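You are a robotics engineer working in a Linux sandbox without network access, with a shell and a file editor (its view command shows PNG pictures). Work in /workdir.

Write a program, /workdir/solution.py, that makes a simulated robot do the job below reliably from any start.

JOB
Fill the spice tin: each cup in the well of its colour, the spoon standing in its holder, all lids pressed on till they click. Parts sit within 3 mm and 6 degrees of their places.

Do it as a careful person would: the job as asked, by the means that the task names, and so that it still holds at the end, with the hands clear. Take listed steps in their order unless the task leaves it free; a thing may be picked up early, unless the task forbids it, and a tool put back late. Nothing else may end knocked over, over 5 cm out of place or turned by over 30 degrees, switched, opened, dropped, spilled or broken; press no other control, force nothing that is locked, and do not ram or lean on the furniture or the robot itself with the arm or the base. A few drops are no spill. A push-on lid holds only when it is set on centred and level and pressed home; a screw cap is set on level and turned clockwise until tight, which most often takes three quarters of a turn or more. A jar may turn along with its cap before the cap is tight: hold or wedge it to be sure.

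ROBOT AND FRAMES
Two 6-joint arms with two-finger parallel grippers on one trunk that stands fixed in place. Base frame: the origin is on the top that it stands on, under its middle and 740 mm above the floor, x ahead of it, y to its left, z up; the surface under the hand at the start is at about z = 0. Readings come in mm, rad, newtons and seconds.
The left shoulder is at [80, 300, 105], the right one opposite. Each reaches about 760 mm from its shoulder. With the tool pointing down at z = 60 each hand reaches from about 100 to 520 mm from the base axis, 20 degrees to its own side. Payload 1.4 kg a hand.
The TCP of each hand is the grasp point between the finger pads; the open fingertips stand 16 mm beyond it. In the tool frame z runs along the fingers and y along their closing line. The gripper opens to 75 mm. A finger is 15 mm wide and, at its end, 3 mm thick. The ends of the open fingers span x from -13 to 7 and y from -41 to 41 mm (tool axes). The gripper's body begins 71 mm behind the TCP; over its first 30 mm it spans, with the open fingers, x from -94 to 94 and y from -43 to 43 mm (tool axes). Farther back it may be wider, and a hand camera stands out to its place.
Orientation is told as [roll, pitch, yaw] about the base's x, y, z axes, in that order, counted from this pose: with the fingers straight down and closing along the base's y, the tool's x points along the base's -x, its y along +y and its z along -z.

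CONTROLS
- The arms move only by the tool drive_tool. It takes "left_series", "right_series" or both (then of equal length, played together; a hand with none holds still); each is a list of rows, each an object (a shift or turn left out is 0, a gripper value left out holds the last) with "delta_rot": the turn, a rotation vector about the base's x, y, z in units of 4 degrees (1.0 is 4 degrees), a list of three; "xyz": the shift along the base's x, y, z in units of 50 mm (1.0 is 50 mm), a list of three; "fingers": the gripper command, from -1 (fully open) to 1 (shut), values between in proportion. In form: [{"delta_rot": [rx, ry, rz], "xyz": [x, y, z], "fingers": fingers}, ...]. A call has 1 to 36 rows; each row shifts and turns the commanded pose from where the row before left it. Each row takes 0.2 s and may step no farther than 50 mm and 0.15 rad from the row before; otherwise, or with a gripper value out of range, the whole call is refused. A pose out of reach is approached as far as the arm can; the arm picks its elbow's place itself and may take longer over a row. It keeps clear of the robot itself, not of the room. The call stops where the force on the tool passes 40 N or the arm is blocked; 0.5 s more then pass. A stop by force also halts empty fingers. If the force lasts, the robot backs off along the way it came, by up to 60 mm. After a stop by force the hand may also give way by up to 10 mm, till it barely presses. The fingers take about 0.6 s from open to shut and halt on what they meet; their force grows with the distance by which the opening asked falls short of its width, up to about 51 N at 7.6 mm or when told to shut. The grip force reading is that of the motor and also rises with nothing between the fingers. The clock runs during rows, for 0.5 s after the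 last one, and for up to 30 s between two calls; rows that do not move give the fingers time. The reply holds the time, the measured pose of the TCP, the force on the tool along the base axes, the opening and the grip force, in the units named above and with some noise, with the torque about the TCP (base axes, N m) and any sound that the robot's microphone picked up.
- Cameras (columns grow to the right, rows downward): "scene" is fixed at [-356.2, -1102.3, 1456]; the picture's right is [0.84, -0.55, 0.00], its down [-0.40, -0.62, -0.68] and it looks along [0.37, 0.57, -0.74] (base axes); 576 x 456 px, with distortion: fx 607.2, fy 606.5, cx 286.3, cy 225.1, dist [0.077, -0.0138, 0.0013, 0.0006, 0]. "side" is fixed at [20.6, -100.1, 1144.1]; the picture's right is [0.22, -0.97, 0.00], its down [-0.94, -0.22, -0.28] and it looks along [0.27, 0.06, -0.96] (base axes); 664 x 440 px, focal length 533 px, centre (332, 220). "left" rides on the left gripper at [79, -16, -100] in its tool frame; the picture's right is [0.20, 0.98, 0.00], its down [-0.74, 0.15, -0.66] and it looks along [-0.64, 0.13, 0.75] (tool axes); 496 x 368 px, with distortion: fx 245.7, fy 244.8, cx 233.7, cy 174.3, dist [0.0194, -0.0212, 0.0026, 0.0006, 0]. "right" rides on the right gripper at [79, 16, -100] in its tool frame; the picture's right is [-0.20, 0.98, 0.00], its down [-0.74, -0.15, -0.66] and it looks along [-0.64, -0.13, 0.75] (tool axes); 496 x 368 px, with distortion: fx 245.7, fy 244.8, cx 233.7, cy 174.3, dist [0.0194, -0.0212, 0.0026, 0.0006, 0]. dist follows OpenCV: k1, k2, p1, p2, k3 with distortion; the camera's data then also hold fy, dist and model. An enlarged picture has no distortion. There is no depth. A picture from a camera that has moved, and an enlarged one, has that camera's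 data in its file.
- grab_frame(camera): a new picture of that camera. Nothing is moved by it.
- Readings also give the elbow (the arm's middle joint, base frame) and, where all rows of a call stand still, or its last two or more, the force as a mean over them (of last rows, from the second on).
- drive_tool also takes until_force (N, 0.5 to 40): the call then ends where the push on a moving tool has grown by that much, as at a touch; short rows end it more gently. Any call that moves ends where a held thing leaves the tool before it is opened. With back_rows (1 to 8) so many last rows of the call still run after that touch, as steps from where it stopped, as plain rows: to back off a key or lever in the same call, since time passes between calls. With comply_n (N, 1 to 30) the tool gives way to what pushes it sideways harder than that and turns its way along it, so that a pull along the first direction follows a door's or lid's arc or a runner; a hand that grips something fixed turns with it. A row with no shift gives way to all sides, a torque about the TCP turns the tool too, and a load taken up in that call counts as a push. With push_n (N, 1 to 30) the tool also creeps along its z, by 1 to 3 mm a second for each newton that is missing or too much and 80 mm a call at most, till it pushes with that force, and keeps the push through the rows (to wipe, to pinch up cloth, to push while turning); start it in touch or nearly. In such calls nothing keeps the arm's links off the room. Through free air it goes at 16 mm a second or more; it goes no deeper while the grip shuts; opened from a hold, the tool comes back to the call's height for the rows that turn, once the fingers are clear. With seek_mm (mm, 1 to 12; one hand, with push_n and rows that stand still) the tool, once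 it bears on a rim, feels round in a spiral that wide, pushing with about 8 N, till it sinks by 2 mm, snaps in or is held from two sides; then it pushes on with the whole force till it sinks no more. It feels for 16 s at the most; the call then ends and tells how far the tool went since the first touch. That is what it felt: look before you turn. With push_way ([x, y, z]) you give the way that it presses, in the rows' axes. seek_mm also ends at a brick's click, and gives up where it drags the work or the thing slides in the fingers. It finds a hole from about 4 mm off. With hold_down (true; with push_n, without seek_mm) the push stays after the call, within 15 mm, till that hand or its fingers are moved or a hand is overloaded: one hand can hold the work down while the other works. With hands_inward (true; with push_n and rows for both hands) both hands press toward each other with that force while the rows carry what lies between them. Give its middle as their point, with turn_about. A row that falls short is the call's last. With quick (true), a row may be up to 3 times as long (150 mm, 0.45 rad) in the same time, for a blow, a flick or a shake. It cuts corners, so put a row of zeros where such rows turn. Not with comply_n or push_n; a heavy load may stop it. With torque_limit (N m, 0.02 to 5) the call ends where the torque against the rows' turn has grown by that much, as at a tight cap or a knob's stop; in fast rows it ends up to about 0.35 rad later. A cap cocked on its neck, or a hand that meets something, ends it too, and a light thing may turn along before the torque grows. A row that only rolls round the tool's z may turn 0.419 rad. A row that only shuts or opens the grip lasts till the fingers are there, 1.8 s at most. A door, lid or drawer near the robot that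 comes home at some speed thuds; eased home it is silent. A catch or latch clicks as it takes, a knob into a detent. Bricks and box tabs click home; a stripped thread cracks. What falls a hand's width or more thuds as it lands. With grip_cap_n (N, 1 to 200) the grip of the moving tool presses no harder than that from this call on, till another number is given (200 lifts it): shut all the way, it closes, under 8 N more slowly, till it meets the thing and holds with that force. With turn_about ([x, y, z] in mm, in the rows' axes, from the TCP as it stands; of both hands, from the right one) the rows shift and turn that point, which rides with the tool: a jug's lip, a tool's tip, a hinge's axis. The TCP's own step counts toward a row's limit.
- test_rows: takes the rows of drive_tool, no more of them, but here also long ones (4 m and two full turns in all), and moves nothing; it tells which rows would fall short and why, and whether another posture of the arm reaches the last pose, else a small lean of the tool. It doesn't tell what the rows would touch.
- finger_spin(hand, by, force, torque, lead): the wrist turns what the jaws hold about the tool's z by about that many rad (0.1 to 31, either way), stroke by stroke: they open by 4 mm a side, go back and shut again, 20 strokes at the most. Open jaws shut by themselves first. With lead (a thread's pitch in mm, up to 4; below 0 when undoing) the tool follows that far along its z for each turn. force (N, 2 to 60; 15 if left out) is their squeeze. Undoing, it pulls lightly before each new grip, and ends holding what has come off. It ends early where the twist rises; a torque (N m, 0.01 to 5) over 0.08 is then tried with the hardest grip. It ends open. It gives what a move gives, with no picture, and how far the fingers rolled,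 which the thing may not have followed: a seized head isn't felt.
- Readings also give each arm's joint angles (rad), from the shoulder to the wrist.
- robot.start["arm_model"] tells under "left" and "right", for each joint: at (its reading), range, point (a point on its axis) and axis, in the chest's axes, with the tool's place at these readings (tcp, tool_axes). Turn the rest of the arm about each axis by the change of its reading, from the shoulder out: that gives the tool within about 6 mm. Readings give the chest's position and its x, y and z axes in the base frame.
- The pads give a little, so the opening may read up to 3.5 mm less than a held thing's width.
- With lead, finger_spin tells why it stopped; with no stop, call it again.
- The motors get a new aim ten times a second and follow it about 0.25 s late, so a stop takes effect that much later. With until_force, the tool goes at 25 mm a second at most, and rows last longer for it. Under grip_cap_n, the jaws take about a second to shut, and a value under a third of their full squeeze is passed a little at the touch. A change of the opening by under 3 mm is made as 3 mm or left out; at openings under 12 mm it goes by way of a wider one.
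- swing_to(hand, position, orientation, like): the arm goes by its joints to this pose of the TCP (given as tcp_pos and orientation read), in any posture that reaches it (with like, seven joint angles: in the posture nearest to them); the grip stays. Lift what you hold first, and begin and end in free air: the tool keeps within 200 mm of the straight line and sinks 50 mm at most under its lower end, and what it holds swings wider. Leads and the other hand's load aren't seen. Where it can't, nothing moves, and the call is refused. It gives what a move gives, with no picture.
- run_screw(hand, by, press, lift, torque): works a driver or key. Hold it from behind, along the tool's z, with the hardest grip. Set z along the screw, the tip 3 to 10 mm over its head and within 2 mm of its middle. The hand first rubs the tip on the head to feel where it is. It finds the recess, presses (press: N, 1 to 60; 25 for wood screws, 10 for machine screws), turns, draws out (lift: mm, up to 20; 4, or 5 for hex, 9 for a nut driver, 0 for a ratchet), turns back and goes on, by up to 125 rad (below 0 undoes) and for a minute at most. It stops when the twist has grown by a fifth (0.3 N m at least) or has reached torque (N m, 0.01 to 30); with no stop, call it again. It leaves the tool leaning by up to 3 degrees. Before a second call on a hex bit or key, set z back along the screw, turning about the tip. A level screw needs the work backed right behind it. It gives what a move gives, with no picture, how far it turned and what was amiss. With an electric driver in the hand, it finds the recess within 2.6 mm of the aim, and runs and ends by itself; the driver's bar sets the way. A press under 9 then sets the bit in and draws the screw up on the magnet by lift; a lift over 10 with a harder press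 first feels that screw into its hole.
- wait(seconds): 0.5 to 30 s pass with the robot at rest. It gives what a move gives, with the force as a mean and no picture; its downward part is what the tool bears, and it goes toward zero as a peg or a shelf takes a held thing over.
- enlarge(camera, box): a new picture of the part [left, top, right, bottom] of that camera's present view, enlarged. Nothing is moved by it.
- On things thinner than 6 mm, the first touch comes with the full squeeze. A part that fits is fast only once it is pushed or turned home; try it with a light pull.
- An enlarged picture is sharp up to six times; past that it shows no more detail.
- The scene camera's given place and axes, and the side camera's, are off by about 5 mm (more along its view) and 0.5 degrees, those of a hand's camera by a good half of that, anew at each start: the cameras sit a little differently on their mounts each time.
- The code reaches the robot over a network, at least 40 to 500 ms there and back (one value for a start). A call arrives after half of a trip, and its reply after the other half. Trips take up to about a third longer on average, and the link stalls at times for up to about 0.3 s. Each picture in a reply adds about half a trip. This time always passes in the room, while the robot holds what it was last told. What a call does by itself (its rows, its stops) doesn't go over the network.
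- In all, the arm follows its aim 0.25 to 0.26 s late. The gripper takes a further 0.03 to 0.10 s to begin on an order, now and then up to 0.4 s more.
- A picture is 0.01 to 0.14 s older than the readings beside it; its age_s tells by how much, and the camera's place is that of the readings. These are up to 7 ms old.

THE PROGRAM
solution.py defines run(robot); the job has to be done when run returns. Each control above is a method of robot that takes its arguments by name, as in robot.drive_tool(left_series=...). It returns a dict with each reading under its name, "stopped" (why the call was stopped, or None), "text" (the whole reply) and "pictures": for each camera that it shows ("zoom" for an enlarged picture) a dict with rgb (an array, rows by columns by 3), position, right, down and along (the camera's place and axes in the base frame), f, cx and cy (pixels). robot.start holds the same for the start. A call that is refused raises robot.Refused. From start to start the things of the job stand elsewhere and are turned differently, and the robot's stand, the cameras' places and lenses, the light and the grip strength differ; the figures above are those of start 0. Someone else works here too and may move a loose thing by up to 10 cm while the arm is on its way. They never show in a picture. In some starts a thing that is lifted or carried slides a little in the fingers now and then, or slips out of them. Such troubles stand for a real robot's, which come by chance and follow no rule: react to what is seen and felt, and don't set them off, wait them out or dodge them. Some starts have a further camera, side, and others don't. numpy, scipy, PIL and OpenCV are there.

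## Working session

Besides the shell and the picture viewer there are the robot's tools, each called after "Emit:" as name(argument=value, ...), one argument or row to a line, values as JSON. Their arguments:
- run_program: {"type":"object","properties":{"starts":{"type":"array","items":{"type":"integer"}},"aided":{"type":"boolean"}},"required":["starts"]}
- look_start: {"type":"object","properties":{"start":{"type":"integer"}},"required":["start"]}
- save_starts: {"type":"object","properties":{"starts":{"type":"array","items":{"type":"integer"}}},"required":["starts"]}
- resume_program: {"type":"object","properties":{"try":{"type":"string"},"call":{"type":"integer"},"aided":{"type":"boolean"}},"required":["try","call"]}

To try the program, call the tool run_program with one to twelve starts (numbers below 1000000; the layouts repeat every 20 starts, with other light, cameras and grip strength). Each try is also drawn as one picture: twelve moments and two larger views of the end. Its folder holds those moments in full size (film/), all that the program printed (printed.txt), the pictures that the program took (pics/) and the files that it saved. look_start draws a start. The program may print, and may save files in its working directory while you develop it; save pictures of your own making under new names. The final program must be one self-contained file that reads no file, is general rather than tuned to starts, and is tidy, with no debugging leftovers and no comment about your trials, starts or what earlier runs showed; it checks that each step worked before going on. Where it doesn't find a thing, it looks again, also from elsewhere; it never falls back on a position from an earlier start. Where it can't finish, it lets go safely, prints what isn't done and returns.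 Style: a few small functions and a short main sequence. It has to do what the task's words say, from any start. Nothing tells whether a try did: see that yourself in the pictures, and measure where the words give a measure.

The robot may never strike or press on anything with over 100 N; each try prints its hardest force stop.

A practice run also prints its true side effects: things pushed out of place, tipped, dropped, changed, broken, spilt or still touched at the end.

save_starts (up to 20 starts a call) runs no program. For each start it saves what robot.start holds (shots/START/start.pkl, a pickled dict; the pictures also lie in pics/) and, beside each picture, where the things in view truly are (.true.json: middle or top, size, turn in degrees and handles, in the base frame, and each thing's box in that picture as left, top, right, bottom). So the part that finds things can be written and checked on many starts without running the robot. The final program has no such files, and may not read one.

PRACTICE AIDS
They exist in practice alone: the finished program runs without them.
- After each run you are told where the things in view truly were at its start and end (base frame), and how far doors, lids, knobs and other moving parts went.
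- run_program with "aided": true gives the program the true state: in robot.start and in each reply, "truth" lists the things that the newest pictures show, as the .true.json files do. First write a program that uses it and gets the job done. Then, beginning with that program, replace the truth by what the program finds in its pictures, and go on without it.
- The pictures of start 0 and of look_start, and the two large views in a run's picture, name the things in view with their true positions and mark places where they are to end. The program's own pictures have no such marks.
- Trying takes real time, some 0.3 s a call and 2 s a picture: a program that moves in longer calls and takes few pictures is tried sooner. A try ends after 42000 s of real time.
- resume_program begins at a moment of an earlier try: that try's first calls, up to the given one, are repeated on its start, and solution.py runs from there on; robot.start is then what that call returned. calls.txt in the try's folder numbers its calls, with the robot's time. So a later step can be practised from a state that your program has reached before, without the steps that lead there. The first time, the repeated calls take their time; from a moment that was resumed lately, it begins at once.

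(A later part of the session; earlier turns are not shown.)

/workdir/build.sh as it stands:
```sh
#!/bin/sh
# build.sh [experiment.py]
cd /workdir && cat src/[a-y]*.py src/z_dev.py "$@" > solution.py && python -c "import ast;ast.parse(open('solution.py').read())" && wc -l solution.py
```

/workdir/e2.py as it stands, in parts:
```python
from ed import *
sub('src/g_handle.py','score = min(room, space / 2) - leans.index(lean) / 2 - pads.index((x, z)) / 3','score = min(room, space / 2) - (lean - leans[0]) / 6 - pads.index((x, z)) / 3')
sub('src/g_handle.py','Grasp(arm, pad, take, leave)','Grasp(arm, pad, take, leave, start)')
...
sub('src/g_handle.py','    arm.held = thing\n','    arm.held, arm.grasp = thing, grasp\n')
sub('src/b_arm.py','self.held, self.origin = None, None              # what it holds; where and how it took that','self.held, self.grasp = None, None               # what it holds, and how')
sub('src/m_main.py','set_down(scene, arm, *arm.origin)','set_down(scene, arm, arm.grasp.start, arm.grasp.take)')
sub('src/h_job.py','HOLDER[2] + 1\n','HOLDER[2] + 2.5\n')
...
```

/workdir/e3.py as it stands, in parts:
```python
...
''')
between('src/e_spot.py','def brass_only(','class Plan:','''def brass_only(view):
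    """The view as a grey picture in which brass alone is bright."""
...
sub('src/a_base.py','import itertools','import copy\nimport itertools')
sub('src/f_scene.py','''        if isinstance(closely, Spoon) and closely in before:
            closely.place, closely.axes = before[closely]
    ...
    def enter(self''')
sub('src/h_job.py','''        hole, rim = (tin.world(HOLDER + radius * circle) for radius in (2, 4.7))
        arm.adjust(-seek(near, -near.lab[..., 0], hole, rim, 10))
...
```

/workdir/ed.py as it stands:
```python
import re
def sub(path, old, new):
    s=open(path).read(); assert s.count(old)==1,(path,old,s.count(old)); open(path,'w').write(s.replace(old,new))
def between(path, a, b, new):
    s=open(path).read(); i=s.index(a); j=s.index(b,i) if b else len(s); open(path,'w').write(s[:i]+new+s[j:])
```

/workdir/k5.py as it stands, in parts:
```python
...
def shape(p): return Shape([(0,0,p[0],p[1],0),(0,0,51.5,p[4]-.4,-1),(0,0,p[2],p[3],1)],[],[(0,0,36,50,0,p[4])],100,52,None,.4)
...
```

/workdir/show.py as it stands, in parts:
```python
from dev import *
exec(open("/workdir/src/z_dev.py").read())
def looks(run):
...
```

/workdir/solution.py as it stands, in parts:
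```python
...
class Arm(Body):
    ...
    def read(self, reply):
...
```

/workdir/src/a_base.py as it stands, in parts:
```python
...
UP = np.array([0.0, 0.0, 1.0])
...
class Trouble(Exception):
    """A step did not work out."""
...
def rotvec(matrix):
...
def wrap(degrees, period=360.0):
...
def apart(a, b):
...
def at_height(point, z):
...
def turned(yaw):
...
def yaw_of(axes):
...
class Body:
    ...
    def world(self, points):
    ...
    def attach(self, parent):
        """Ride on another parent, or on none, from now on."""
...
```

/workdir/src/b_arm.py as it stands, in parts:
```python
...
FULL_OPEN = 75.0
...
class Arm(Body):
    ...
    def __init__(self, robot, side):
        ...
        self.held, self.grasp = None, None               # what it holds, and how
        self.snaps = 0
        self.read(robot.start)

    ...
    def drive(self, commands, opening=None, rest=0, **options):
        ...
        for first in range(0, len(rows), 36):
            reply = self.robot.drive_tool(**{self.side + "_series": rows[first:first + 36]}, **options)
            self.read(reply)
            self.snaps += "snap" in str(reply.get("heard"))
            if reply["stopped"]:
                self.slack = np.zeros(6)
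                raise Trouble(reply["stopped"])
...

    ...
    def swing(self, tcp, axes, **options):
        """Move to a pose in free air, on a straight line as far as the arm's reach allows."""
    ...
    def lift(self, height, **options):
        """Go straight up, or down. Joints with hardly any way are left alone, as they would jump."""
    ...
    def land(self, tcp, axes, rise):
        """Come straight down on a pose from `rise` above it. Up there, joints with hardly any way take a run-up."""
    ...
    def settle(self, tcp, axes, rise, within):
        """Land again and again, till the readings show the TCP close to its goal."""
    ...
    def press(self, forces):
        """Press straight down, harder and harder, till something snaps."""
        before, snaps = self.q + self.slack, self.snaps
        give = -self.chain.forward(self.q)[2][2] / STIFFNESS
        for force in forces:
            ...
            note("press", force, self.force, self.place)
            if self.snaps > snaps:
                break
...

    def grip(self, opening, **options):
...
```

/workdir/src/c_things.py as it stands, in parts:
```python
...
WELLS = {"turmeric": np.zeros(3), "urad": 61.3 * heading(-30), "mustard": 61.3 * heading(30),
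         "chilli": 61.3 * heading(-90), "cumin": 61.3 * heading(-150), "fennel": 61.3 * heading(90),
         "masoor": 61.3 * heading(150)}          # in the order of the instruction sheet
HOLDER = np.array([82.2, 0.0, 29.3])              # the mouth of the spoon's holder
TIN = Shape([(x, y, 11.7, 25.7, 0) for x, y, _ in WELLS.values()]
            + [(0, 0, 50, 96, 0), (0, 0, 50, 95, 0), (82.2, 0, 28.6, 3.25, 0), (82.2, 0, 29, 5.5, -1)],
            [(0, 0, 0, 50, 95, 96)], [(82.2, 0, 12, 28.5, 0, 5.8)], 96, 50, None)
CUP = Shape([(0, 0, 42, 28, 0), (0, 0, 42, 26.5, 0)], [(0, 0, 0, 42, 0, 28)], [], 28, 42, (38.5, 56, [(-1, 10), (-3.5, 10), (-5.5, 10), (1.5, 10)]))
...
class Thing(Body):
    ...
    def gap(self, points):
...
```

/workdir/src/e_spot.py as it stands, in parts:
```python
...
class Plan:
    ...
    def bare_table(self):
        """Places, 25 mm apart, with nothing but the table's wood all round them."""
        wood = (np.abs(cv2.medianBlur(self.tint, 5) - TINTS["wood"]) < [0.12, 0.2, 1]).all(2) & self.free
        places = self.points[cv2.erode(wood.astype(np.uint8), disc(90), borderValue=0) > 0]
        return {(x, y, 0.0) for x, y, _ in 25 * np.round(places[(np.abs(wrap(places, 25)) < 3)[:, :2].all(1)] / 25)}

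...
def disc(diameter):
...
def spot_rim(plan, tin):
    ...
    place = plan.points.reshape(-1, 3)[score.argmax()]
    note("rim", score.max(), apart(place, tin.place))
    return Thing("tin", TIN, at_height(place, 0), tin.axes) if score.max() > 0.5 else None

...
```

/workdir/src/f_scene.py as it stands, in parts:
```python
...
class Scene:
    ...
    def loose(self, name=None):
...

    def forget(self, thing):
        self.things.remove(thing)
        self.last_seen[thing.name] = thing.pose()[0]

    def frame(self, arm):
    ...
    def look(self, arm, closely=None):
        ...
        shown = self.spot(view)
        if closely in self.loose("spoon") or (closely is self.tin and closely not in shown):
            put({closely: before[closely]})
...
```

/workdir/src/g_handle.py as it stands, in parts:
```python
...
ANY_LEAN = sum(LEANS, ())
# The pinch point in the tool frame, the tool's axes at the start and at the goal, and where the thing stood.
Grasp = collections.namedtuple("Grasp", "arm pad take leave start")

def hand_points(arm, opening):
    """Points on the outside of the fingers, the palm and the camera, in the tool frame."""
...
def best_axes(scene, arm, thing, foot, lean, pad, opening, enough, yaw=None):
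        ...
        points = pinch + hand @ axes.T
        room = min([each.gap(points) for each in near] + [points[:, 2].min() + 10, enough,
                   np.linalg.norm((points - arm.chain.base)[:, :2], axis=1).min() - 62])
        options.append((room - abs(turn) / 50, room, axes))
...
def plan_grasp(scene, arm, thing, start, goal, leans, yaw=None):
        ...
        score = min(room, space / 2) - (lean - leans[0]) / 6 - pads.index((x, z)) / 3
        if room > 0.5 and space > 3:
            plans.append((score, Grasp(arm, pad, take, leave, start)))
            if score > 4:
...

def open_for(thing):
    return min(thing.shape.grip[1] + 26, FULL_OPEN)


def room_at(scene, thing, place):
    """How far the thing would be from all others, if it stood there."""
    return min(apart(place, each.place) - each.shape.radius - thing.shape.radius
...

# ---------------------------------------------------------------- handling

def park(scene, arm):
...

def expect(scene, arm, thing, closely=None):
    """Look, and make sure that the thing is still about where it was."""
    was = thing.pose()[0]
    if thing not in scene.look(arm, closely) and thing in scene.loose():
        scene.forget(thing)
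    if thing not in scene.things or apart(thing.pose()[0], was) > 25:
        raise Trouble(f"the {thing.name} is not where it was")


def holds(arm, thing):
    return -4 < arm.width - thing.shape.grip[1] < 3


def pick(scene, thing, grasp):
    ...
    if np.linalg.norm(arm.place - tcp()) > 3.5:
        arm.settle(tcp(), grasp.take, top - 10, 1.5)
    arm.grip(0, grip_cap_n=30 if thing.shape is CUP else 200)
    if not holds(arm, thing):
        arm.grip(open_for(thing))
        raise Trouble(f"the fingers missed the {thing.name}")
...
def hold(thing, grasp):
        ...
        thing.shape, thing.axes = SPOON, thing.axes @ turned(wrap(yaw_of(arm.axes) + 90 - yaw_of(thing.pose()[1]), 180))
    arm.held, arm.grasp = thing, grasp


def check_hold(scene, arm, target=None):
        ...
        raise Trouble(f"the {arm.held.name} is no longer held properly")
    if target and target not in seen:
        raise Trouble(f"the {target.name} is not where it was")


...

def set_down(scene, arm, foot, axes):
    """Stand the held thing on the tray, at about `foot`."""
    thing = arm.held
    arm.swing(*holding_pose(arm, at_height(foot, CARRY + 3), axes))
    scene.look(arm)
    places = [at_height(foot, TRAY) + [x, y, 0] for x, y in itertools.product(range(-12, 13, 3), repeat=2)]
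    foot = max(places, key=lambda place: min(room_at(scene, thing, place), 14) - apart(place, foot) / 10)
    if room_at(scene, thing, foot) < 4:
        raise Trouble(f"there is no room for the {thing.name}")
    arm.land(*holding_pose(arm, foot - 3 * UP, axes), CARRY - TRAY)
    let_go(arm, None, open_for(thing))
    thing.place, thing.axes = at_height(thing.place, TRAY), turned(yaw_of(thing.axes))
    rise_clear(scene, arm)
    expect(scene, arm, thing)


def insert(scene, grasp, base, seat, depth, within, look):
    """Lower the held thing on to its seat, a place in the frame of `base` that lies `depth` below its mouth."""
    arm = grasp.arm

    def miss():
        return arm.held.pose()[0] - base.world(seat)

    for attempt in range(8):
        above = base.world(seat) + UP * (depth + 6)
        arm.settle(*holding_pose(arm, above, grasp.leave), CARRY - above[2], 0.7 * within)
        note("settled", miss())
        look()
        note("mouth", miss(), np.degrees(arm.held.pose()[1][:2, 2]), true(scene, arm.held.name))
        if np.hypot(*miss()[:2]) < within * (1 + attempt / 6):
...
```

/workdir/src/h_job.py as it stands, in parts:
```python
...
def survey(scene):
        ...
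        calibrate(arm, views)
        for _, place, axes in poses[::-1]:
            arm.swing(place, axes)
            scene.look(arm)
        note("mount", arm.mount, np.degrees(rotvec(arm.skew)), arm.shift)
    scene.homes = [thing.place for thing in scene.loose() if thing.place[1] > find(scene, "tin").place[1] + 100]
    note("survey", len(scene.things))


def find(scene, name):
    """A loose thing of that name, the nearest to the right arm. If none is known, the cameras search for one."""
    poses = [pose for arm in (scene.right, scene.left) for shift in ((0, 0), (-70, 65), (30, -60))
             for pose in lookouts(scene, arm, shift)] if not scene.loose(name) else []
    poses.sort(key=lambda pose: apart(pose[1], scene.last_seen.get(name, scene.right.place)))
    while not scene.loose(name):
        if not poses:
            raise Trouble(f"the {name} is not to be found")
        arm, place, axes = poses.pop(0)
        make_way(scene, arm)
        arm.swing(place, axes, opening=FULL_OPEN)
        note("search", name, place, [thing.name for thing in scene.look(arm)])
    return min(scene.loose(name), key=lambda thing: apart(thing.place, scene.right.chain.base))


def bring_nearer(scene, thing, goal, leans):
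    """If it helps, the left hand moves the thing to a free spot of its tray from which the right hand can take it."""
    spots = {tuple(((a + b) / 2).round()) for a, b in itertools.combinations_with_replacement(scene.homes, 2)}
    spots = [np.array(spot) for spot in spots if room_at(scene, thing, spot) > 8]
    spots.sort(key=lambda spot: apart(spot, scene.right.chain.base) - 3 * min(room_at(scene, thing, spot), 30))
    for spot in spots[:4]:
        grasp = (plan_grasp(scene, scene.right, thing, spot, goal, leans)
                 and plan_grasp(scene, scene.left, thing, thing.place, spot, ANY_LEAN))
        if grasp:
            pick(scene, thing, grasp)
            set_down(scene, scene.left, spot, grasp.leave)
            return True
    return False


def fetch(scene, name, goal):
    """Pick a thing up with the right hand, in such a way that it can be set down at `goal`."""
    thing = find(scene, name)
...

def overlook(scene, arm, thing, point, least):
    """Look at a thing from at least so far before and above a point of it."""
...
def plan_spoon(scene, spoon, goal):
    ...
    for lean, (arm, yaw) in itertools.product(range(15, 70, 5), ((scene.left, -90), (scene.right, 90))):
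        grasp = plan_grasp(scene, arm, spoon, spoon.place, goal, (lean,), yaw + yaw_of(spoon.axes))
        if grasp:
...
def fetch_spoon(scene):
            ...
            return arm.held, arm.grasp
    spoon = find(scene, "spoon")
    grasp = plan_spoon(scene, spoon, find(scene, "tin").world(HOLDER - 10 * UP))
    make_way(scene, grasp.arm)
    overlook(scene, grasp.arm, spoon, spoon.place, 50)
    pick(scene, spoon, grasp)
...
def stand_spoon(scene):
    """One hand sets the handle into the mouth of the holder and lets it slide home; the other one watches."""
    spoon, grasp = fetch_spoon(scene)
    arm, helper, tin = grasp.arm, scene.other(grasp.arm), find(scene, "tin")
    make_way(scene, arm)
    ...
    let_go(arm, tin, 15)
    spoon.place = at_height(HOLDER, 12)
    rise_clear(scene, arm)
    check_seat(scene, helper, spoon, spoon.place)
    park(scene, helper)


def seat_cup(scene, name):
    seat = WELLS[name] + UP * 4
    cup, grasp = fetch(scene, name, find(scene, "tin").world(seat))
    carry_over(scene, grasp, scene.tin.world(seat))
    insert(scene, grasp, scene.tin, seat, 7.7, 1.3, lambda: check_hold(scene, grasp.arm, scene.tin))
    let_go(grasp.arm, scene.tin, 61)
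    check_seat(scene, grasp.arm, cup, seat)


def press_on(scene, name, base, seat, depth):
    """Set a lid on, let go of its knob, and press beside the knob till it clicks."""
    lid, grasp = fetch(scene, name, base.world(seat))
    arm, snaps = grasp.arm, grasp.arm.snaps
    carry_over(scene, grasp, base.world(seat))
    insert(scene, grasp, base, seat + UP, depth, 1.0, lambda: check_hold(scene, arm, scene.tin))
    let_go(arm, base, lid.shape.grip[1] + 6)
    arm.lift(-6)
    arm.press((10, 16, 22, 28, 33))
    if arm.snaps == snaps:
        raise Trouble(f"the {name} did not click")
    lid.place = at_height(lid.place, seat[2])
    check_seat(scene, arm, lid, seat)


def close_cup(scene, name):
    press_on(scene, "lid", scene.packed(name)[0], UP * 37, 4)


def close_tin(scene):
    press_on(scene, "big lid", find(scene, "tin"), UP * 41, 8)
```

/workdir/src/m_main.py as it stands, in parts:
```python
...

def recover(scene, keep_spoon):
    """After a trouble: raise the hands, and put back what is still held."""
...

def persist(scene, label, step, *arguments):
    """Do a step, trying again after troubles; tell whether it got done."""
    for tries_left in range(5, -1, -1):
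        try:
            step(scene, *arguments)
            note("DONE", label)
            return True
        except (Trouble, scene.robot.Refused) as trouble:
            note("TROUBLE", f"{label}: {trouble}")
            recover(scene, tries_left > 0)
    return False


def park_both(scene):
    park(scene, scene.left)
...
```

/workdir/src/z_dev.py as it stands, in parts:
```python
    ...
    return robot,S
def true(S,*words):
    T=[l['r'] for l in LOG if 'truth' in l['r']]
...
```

```bash
cd /workdir && python - <<'E'
from ed import *
sub('src/e_spot.py','''    note("rim", score.max(), apart(place, tin.place))
''','')
sub('src/e_spot.py','disc(90), borderValue','disc(96), borderValue')
sub('src/e_spot.py','''        return {(x, y, 0.0) for x, y, _ in 25 * np.round(places[(np.abs(wrap(places, 25)) < 3)[:, :2].all(1)] / 25)}''',
'''        return {tuple(place) for place in 20 * np.round(places[(np.abs(wrap(places, 20)) < 2).all(1)] / 20)}''')
sub('src/e_spot.py','Places, 25 mm apart','Places, 20 mm apart')
sub('src/f_scene.py','''        if closely in self.loose("spoon") or (closely is self.tin and closely not in shown):''','''        if closely in self.loose("spoon") or (closely in self.loose("tin") and closely not in shown):''')
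sub('src/f_scene.py','''    def forget(self, thing):
        self.things.remove(thing)
        self.last_seen[thing.name] = thing.pose()[0]
''','''    def known(self, name):
        return [thing for thing in self.loose(name) if thing.proof]

    def forget(self, thing):
        """Note that a thing is lost. A tin with something in it stays in the scene till it is seen again."""
        thing.proof, self.last_seen[thing.name] = 0, thing.pose()[0]
        if not (thing is self.tin and self.packed()):
            self.things.remove(thing)
''')
sub('src/b_arm.py','''        self.snaps = 0
''','''        self.clicked = False                             # whether a lid has clicked since it last took something
''')
sub('src/b_arm.py','''self.snaps += "snap" in str(reply.get("heard"))''','''self.clicked |= "snap" in str(reply.get("heard"))''')
sub('src/b_arm.py','''        before, snaps = self.q + self.slack, self.snaps
''','''        before = self.q + self.slack
''')
sub('src/b_arm.py','if self.snaps > snaps:','if self.clicked:')
sub('src/b_arm.py','till something snaps','till something clicks')
# handling
between('src/g_handle.py','# The pinch point','def hand_points','''# The lean, the pinch point in the tool frame, the tool's axes at the start and at the goal, and where the thing stood.
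Grasp = collections.namedtuple("Grasp", "arm lean pad take leave start")


''')
sub('src/g_handle.py','''        room = min([each.gap(points) for each in near] + [points[:, 2].min() + 10, enough,
                   np.linalg.norm((points - arm.chain.base)[:, :2], axis=1).min() - 62])''','''        room = min([each.gap(points) for each in near] + [points[:, 2].min() + 10, enough]
                   + [np.linalg.norm((points - post)[:, :2], axis=1).min() - 62 for post in (arm.chain.base, 0)])''')
sub('src/g_handle.py','''        if room > 0.5 and space > 3:
            plans.append((score, Grasp(arm, pad, take, leave, start)))''','''        if room > 0.5 and space > (0.5 if thing.parent else 3):
            plans.append((score, Grasp(arm, lean, pad, take, leave, start)))''')
between('src/g_handle.py','def open_for','def room_at','''def open_for(thing):
    """How wide the fingers open round it. Between the cups in the tin there is little room."""
    return min(thing.shape.grip[1] + (6 if thing.shape is CUP and isinstance(thing.parent, Thing) else 26), FULL_OPEN)


''')
sub('src/g_handle.py','''# ---------------------------------------------------------------- handling
''','''def free_spots(scene, thing):
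    return [np.array(spot) for spot in scene.spots if room_at(scene, thing, spot) > 8]


# ---------------------------------------------------------------- handling
''')
between('src/g_handle.py','def expect','def holds','''def expect(scene, arm, thing, closely=None):
    """Look, and make sure that the thing is still what it was and about where it was."""
    was, name = thing.pose()[0], thing.name
    if thing not in scene.look(arm, closely):
        if thing in scene.things:
            scene.forget(thing)
        raise Trouble(f"the {name} is not to be seen")
    if thing.name != name or apart(thing.pose()[0], was) > 25:
        raise Trouble(f"the {name} is not where it was")


''')
sub('src/g_handle.py','''        arm.settle(tcp(), grasp.take, top - 10, 1.5)
''','''        arm.settle(tcp(), grasp.take, top - 10, 1.5)
    if arm.place[2] - tcp()[2] > 4:
        raise Trouble(f"the fingers do not come down round the {thing.name}")
''')
sub('src/g_handle.py','''    arm.held, arm.grasp = thing, grasp
''','''    arm.held, arm.grasp, arm.clicked = thing, grasp, False
''')
sub('src/g_handle.py','''    if target and target not in seen:
''','''    if target and target not in seen:
        scene.forget(target)
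''')
between('src/g_handle.py','def set_down','def insert','''def set_down(scene, arm, foot, axes):
    """Stand the held thing on a tray or on the table, at about `foot`."""
    thing = arm.held
    arm.swing(*holding_pose(arm, at_height(foot, CARRY + 3), axes))
    scene.look(arm)
    places = [foot + [x, y, 0] for x, y in itertools.product(range(-12, 13, 3), repeat=2)]
    foot = max(places, key=lambda place: min(room_at(scene, thing, place), 14) - apart(place, foot) / 10)
    if room_at(scene, thing, foot) < 4:
        raise Trouble(f"there is no room for the {thing.name}")
    arm.land(*holding_pose(arm, foot - 3 * UP, axes), CARRY - foot[2])
    let_go(arm, None, open_for(thing))
    thing.place, thing.axes = at_height(thing.place, foot[2]), turned(yaw_of(thing.axes))
    rise_clear(scene, arm)
    expect(scene, arm, thing)


def put_away(scene, arm):
    """Stand the held thing where it came from, or on the nearest free spot."""
    thing, grasp = arm.held, arm.grasp
    spots = free_spots(scene, thing) + [grasp.start] * (room_at(scene, thing, grasp.start) > 4)
    for spot in sorted(spots, key=lambda spot: apart(spot, grasp.start)):
        axes, room = best_axes(scene, arm, thing, spot, grasp.lean, grasp.pad, open_for(thing), 12, yaw_of(grasp.take))
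        if room > 3:
            return set_down(scene, arm, spot, axes)
    raise Trouble(f"there is nowhere to stand the {thing.name}")


''')
# job
between('src/h_job.py','        for _, place, axes in poses[::-1]:','def fetch(','''        for _, place, axes in poses[::-1]:
            arm.swing(place, axes)
            scene.look(arm)
            scene.spots |= {spot for spot in Plan(scene.frame(arm), 0).bare_table() if 170 < spot[0] < 450}
        note("mount", arm.mount, np.degrees(rotvec(arm.skew)), arm.shift)
    on_tray = [thing.place for thing in scene.loose() if thing.place[1] > find(scene, "tin").place[1] + 100]
    scene.spots |= {tuple(((a + b) / 2).round()) for a, b in itertools.combinations_with_replacement(on_tray, 2)}
    note("survey", len(scene.things), [thing.name for thing in scene.things if thing.proof < 1])


def find(scene, name):
    """A loose thing of that name, well seen and near the right arm. If none is known, the cameras search for one."""
    poses = [pose for arm in (scene.right, scene.left) for shift in ((0, 0), (-70, 65), (30, -60))
             for pose in lookouts(scene, arm, shift) if not arm.held] if not scene.known(name) else []
    poses.sort(key=lambda pose: apart(pose[1], scene.last_seen.get(name, scene.right.place)))
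    while not scene.known(name):
        if not poses:
            raise Trouble(f"the {name} is not to be found")
        arm, place, axes = poses.pop(0)
        make_way(scene, arm)
        arm.swing(place, axes, opening=FULL_OPEN)
        note("search", name, place, len(scene.look(arm)))
    return min(scene.known(name), key=lambda thing: apart(thing.place, scene.right.chain.base) - 300 * min(thing.proof, 1.5))


def bring_nearer(scene, thing, goal, leans):
    """If it helps, the left hand moves the thing to a free spot from which the right hand can take it."""
    def awkward(spot):
        reach = max(apart(spot, scene.right.chain.base), apart(spot, scene.left.chain.base) - 60)
        return reach - 3 * min(room_at(scene, thing, spot), 30)

    for spot in sorted(free_spots(scene, thing), key=awkward)[:5]:
        grasp = (plan_grasp(scene, scene.right, thing, spot, goal, leans)
                 and plan_grasp(scene, scene.left, thing, thing.place, spot, ANY_LEAN))
        if grasp:
            note("relay", thing.name, thing.place, spot, grasp.lean)
            pick(scene, thing, grasp)
            set_down(scene, scene.left, spot, grasp.leave)
            return True
    return False


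''')
between('src/h_job.py','def fetch(','def overlook(','''def astray(scene, name):
    """The thing of that name that an earlier try has left in the tin, if there is one."""
    return next((thing for thing in scene.packed(name) if not thing.seated), None)


def fetch(scene, name, goal):
    """Pick a thing up with the right hand, in such a way that it can be set down at `goal`."""
    thing = astray(scene, name) or find(scene, name)
    for leans in LEANS:
        grasp = plan_grasp(scene, scene.right, thing, thing.pose()[0], goal, leans)
        if grasp is None and thing.parent is None and bring_nearer(scene, thing, goal, leans):
            grasp = plan_grasp(scene, scene.right, thing, thing.place, goal, ANY_LEAN)
        if grasp:
            note("fetch", name, thing.pose()[0], grasp.lean)
            pick(scene, thing, grasp)
            return thing, grasp
    raise Trouble(f"there is no way to move the {name}")


# ---------------------------------------------------------------- the steps

def sits_right(thing, seat):
    """Whether a thing that has just been seen is upright at its seat, a place in its parent's frame."""
    off, tilt = thing.place - seat, np.degrees(np.hypot(*thing.axes[:2, 2]))
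    note("seated", thing.name, off, tilt, true(None, thing))
    if np.hypot(*off[:2]) < 3.5 and off[2] < 3.5 and tilt < 6:
        thing.place, thing.axes, thing.seated = at_height(thing.place, seat[2]), turned(yaw_of(thing.axes)), True
    return thing.seated


def check_seat(scene, arm, thing, seat):
    rise_clear(scene, arm)
    if thing not in scene.look(arm, thing) or not sits_right(thing, seat):
        raise Trouble(f"the {thing.name} does not sit right")


def sits_after_all(scene, name, base, seat):
    """Look from elsewhere at a thing that an earlier try has left in the tin."""
    thing = astray(scene, name)
    if thing is None:
        return False
    thing.attach(base)
    thing.place, thing.axes = at_height(thing.place, min(thing.place[2], seat[2] + 3)), turned(yaw_of(thing.axes))
    make_way(scene, scene.right)
    overlook(scene, scene.right, thing, thing.pose()[0], 50)
    return (scene.right.clicked or "lid" not in name) and sits_right(thing, seat)


''')
sub('src/h_job.py','''    spoon, grasp = fetch_spoon(scene)
''','''    seat = at_height(HOLDER, 12)
    if sits_after_all(scene, "spoon", find(scene, "tin"), seat):
        return
    spoon, grasp = fetch_spoon(scene)
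''')
sub('src/h_job.py','''    spoon.place = at_height(HOLDER, 12)
    rise_clear(scene, arm)
    check_seat(scene, helper, spoon, spoon.place)
''','''    spoon.place = seat
    rise_clear(scene, arm)
    check_seat(scene, helper, spoon, seat)
''')
sub('src/h_job.py','''    spoon = find(scene, "spoon")
    grasp =''','''    spoon = astray(scene, "spoon") or find(scene, "spoon")
    grasp =''')
sub('src/h_job.py','grasp = plan_grasp(scene, arm, spoon, spoon.place, goal, (lean,), yaw + yaw_of(spoon.axes))','grasp = plan_grasp(scene, arm, spoon, spoon.pose()[0], goal, (lean,), yaw + yaw_of(spoon.pose()[1]))')
sub('src/h_job.py','overlook(scene, grasp.arm, spoon, spoon.place, 50)','overlook(scene, grasp.arm, spoon, spoon.pose()[0], 50)')
between('src/h_job.py','def seat_cup',None,'''def seat_cup(scene, name):
    tin, seat = find(scene, "tin"), WELLS[name] + UP * 4
    if sits_after_all(scene, name, tin, seat):
        return
    cup, grasp = fetch(scene, name, tin.world(seat))
    carry_over(scene, grasp, tin.world(seat))
    insert(scene, grasp, tin, seat, 7.7, 1.3, lambda: check_hold(scene, grasp.arm, tin))
    let_go(grasp.arm, tin, 61)
    check_seat(scene, grasp.arm, cup, seat)


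def press_on(scene, name, base, seat, depth):
    """Set a lid on, let go of its knob, and press beside the knob till it clicks."""
    tin, arm = find(scene, "tin"), scene.right
    if sits_after_all(scene, name, base, seat):
        return
    lid, grasp = fetch(scene, name, base.world(seat))
    carry_over(scene, grasp, base.world(seat))
    insert(scene, grasp, base, seat + UP, depth, 1.0, lambda: check_hold(scene, arm, tin))
    let_go(arm, base, lid.shape.grip[1] + 6)
    arm.lift(-6)
    arm.press((10, 16, 22, 28, 33))
    if not arm.clicked:
        raise Trouble(f"the {name} did not click")
    lid.place = at_height(lid.place, seat[2])
    check_seat(scene, arm, lid, seat)


def close_cup(scene, name):
    press_on(scene, "lid", scene.packed(name)[0], UP * 37, 4)


def close_tin(scene):
    press_on(scene, "big lid", scene.tin, UP * 41, 8)


''')
between('src/m_main.py','def recover','def persist','''def recover(scene, arm, keep_spoon):
    """After a trouble: note what has slipped out, raise the hand, and stand down what it still holds."""
    thing = arm.held
    if thing and not holds(arm, thing):
        over_tin = scene.tin and apart(thing.pose()[0], scene.tin.place) < TIN.radius
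        let_go(arm, scene.tin if over_tin else None, thing.shape.grip[1])
        if not over_tin:
            scene.forget(thing)
    rise_clear(scene, arm)
    if arm.held:
        arm.lift(max(CARRY - thing.pose()[0][2], 0))
        if not (keep_spoon and thing.name == "spoon"):
            put_away(scene, arm)


def attempt(label, action, *arguments):
    """Tell whether the action came off."""
    try:
        action(*arguments)
        return True
    except Trouble as trouble:
        note("TROUBLE", f"{label}: {trouble}")
        return False


''')
between('src/m_main.py','def persist','def park_both','''def persist(scene, label, step, *arguments):
    """Do a step, trying again after troubles; tell whether it got done."""
    for tries_left in range(5, -1, -1):
        if attempt(label, step, scene, *arguments):
            note("DONE", label)
            return True
        for arm in (scene.left, scene.right):
            if not any(attempt("recovering", recover, scene, arm, tries_left > 0) for _ in range(3)):
                return False
    return False


''')
sub('src/b_arm.py','''            reply = self.robot.drive_tool(**{self.side + "_series": rows[first:first + 36]}, **options)
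''','''            try:
                reply = self.robot.drive_tool(**{self.side + "_series": rows[first:first + 36]}, **options)
            except self.robot.Refused as refusal:
                raise Trouble(str(refusal)) from refusal
''')
between('src/z_dev.py','def true(',None,'''def true(S,thing):
    T=[l['r'] for l in LOG[-3:] if 'truth' in l['r']]
    if not T: return ''
    T=T[-1]['truth'];tin=[t for t in T if t['name']=='round spice tin']
    if not tin: return ''
    c,A=np.array(tin[0]['centre']),turned(tin[0]['yaw']+90)
    L=sorted([t for t in T if thing.name in t['name'].replace('clear ','') and apart(t['centre'],c)<110],key=lambda t:apart(t['centre'],thing.pose()[0]))[:1]
    return ' '.join('TRUE %s z%g t%s'%(((t['centre']-c)@A)[:2].round(1).tolist(),t['foot_top_z'][0],t.get('tilt')) for t in L)
''')
E
sed -i 's/true(scene, arm.held.name)/true(scene, arm.held)/' src/g_handle.py
cat > x5.py <<'E'
def run(robot):
    robot,S=begin(robot)
    try:
        done=[t.name for t in S.packed() if t.seated]+['lid of the '+t.parent.name for t in S.packed('lid') if t.seated]+['survey']*('STATE' in globals())
        steps=[s for s in job_steps() if s[0][4:].replace(' cup','') not in done]
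        while steps and persist(S,*steps[0]): steps.pop(0)
        persist(S,'parking',park_both)
        note('END',[s[0] for s in steps][:1])
    finally: robot.save()
E
cat t6.py; grep -n "note(\"search\"" src/*.py
```

```text
from dev import *
note=lambda *a:None
import dev;dev.note=note
for n in range(20):
    st=pickle.load(open(f'shots/{n}/start.pkl','rb'));S=Scene(Fake(st));S.things=as_things(truth(n));S.tin=S.loose('tin')[0]
    S.homes=[t.place for t in S.loose() if t.place[1]>S.tin.place[1]+100];out=[];t0=time.process_time()
    if n==0: print([len(lookouts(S,a,s)) for a in(S.right,S.left) for s in((0,0),(-70,65),(30,-60))])
    for sp in S.loose('spoon'): sp.parent=S.tin;sp.place=at_height(HOLDER,4);sp.axes=np.eye(3)
    def desc(g): return '%d'%round(np.degrees(np.arccos(-g.take[2,2])))
    def pick(S,t,g): out.append(('L' if g.arm is S.left else 'R')+desc(g))
    def set_down(S,a,spot,ax): cur.place=spot;out[-1]+='>'
    dev.pick=pick;dev.set_down=set_down
    def do(name,base,seat):
        global cur
        if not S.loose(name): out.append('('+name+')');return
        cur=find(S,name)
        try: t,g=fetch(S,name,base.world(seat))
        except Trouble as e: out.append('FAIL:'+name);t=cur;g=None
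        if g and t.shape is CUP:
            P=base.world(seat)+UP*38.5+(hand_points(g.arm,61)-g.pad)@g.leave.T;out[-1]+='[%.1f]'%min(e.gap(P) for e in S.things if e is not t)
        t.parent=base;t.place=seat;t.axes=np.eye(3)
    for w in WELLS: do(w,S.tin,WELLS[w]+UP*4)
    for w in WELLS:
        if S.packed(w): do('lid',S.packed(w)[0],UP*37)
    do('big lid',S.tin,UP*41)
    print(n,' '.join(out).replace('> ','>'),'%.0fs'%(time.process_time()-t0))
src/h_job.py:44:        note("search", name, place, len(scene.look(arm)))
```

```bash
cd /workdir && python - <<'E'
from ed import *
sub('src/h_job.py','''        note("search", name, place, len(scene.look(arm)))
''','''        scene.look(arm)
        note("search", name, place)
''')
sub('t6.py','''    S.homes=[t.place for t in S.loose() if t.place[1]>S.tin.place[1]+100];''','''    for t in S.things: t.proof=2
    H=[t.place for t in S.loose() if t.place[1]>S.tin.place[1]+100];S.spots={tuple(((a+b)/2).round()) for a,b in itertools.combinations_with_replacement(H,2)}
    S.spots|={(x,y,0) for x in range(180,int(S.tin.place[0])-140,20) for y in range(-400,100,20) if abs(y-S.tin.place[1])<60}
    ''')
sub('t6.py',"out[-1]+='>'","out[-1]+='>' if spot[2] else '~'")
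sub('t6.py',"t.axes=np.eye(3)\n    for w","t.axes=np.eye(3);t.seated=True\n    for w")
sub('t6.py',"for n in range(20):","for n in range(int(sys.argv[1]),20,2):")
sub('t6.py',".replace('> ','>')",".replace('> ','>').replace('~ ','~')")
E
python t6.py 0 > /tmp/a.txt 2>&1 & python t6.py 1 > /tmp/b.txt 2>&1; wait; cat /tmp/a.txt /tmp/b.txt | sed 's/\[[0-9.]*\]//g' | cut -c1-200
```

```text
[6, 6, 6, 5, 4, 5]
0 L10~R10 L10~R10 R10 L10~R10 R20 L10~R10 L10~R10 R10 R10 R10 L10~R10 L10~R10 L10~R10 L10~R10 (big lid) 3s
2 L10~R10 L10~R10 R15 L10~R10 R20 L10~R10 L10~R10 R10 R10 R10 L10~R10 L10~R10 L10~R10 L10~R10 (big lid) 3s
4 R10 L10>R10 R10 R10 R10 L10>R10 R10 R10 R10 R10 R15 L20>R10 L10>R10 L10>R10 (big lid) 2s
6 R10 R15 R10 R10 R10 R20 R10 R10 R10 R10 R10 R20 L10>R10 L10>R10 (big lid) 2s
8 L10~R10 L10~R10 R15 L10~R10 R20 L10~R25 L10~R10 R10 R10 R15 L10~R10 L10~R10 L10~R10 L10~R10 (big lid) 5s
10 R10 R10 R10 R10 R10 R20 R10 R10 R10 R10 R10 R10 L10>R10 L10>R10 (big lid) 2s
12 L10~R10 L10~R10 R10 L10~R10 R10 L10~R10 R20 R10 R10 R10 R20 L10~R10 L10~R10 L10~R10 (big lid) 3s
14 L10~R10 L10~R10 R10 L10~R10 R20 L10~R10 L10~R10 R10 R10 R10 L10~R10 L10~R10 L10~R10 L10~R10 R10 3s
16 L10~R10 L10~R10 R15 L10~R10 R20 L10~R15 L10~R10 R10 R10 R15 L10~R10 L10~R10 L10~R10 L10~R10 R10 4s
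18 L10~R10 L10~R10 R10 L10~R10 R15 L10~R10 R20 R10 R10 R10 L10~R10 L10~R10 L10~R10 L10~R10 (big lid) 2s
1 R20 L15~R10 R10 R15 R10 L10>R10 R10 R10 R10 R10 R10 L10>R10 L10>R10 L10>R10 (big lid) 3s
3 L10~R10 L10~R10 R10 L10~R10 R15 L10~R10 R20 R10 R10 R10 L10~R10 L10~R10 L10~R10 L10~R10 (big lid) 3s
5 L20~R10 L20~R10 R10 R20 R10 L10>R10 R10 R10 R10 R10 R20 L15>R10 L10>R10 L10>R10 (big lid) 4s
7 L10~R10 L10~R10 R10 L10~R10 R10 L10~R10 L10~R10 R10 R10 R10 R20 L10~R10 L10~R10 L10~R10 (big lid) 3s
9 R15 L10>R10 R10 R10 R10 L10>R10 R10 R10 R10 R10 R10 L15>R10 L10>R10 L10>R10 (big lid) 2s
11 L10~R10 L10~R10 R15 L10~R10 R20 L10~R10 L10~R10 R10 R10 R10 L10~R10 L10~R10 L10~R10 L10~R10 (big lid) 4s
13 L20~R10 L20~R10 R10 R20 R10 L10>R10 R10 R10 R10 R10 L10>R10 L10>R10 L10>R10 (lid) R10 4s
15 L10~R10 L10~R10 R10 L10~R10 R20 L10~R10 L10~R10 R10 R10 R10 L10~R10 L10~R10 L10~R10 L10~R10 (big lid) 3s
17 L15~R10 L15~R10 R10 R20 R10 L10>R10 R10 R10 R10 R10 R20 L15>R10 L10>R10 L10>R10 (big lid) 3s
19 L10>R20 L10>R20 R10 L10>R10 R15 L10>R10 L10>R10 R10 R10 R10 L10>R10 L10>R10 L10>R10 L10>R10 (big lid) 6s
```

```bash
cd /workdir && ./build.sh x5.py && python -c "
import ast;ast.parse(open('solution.py').read());print('ok')" && python -m pyflakes solution.py 2>/dev/null | head
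```

```text
1433 solution.py
ok
```

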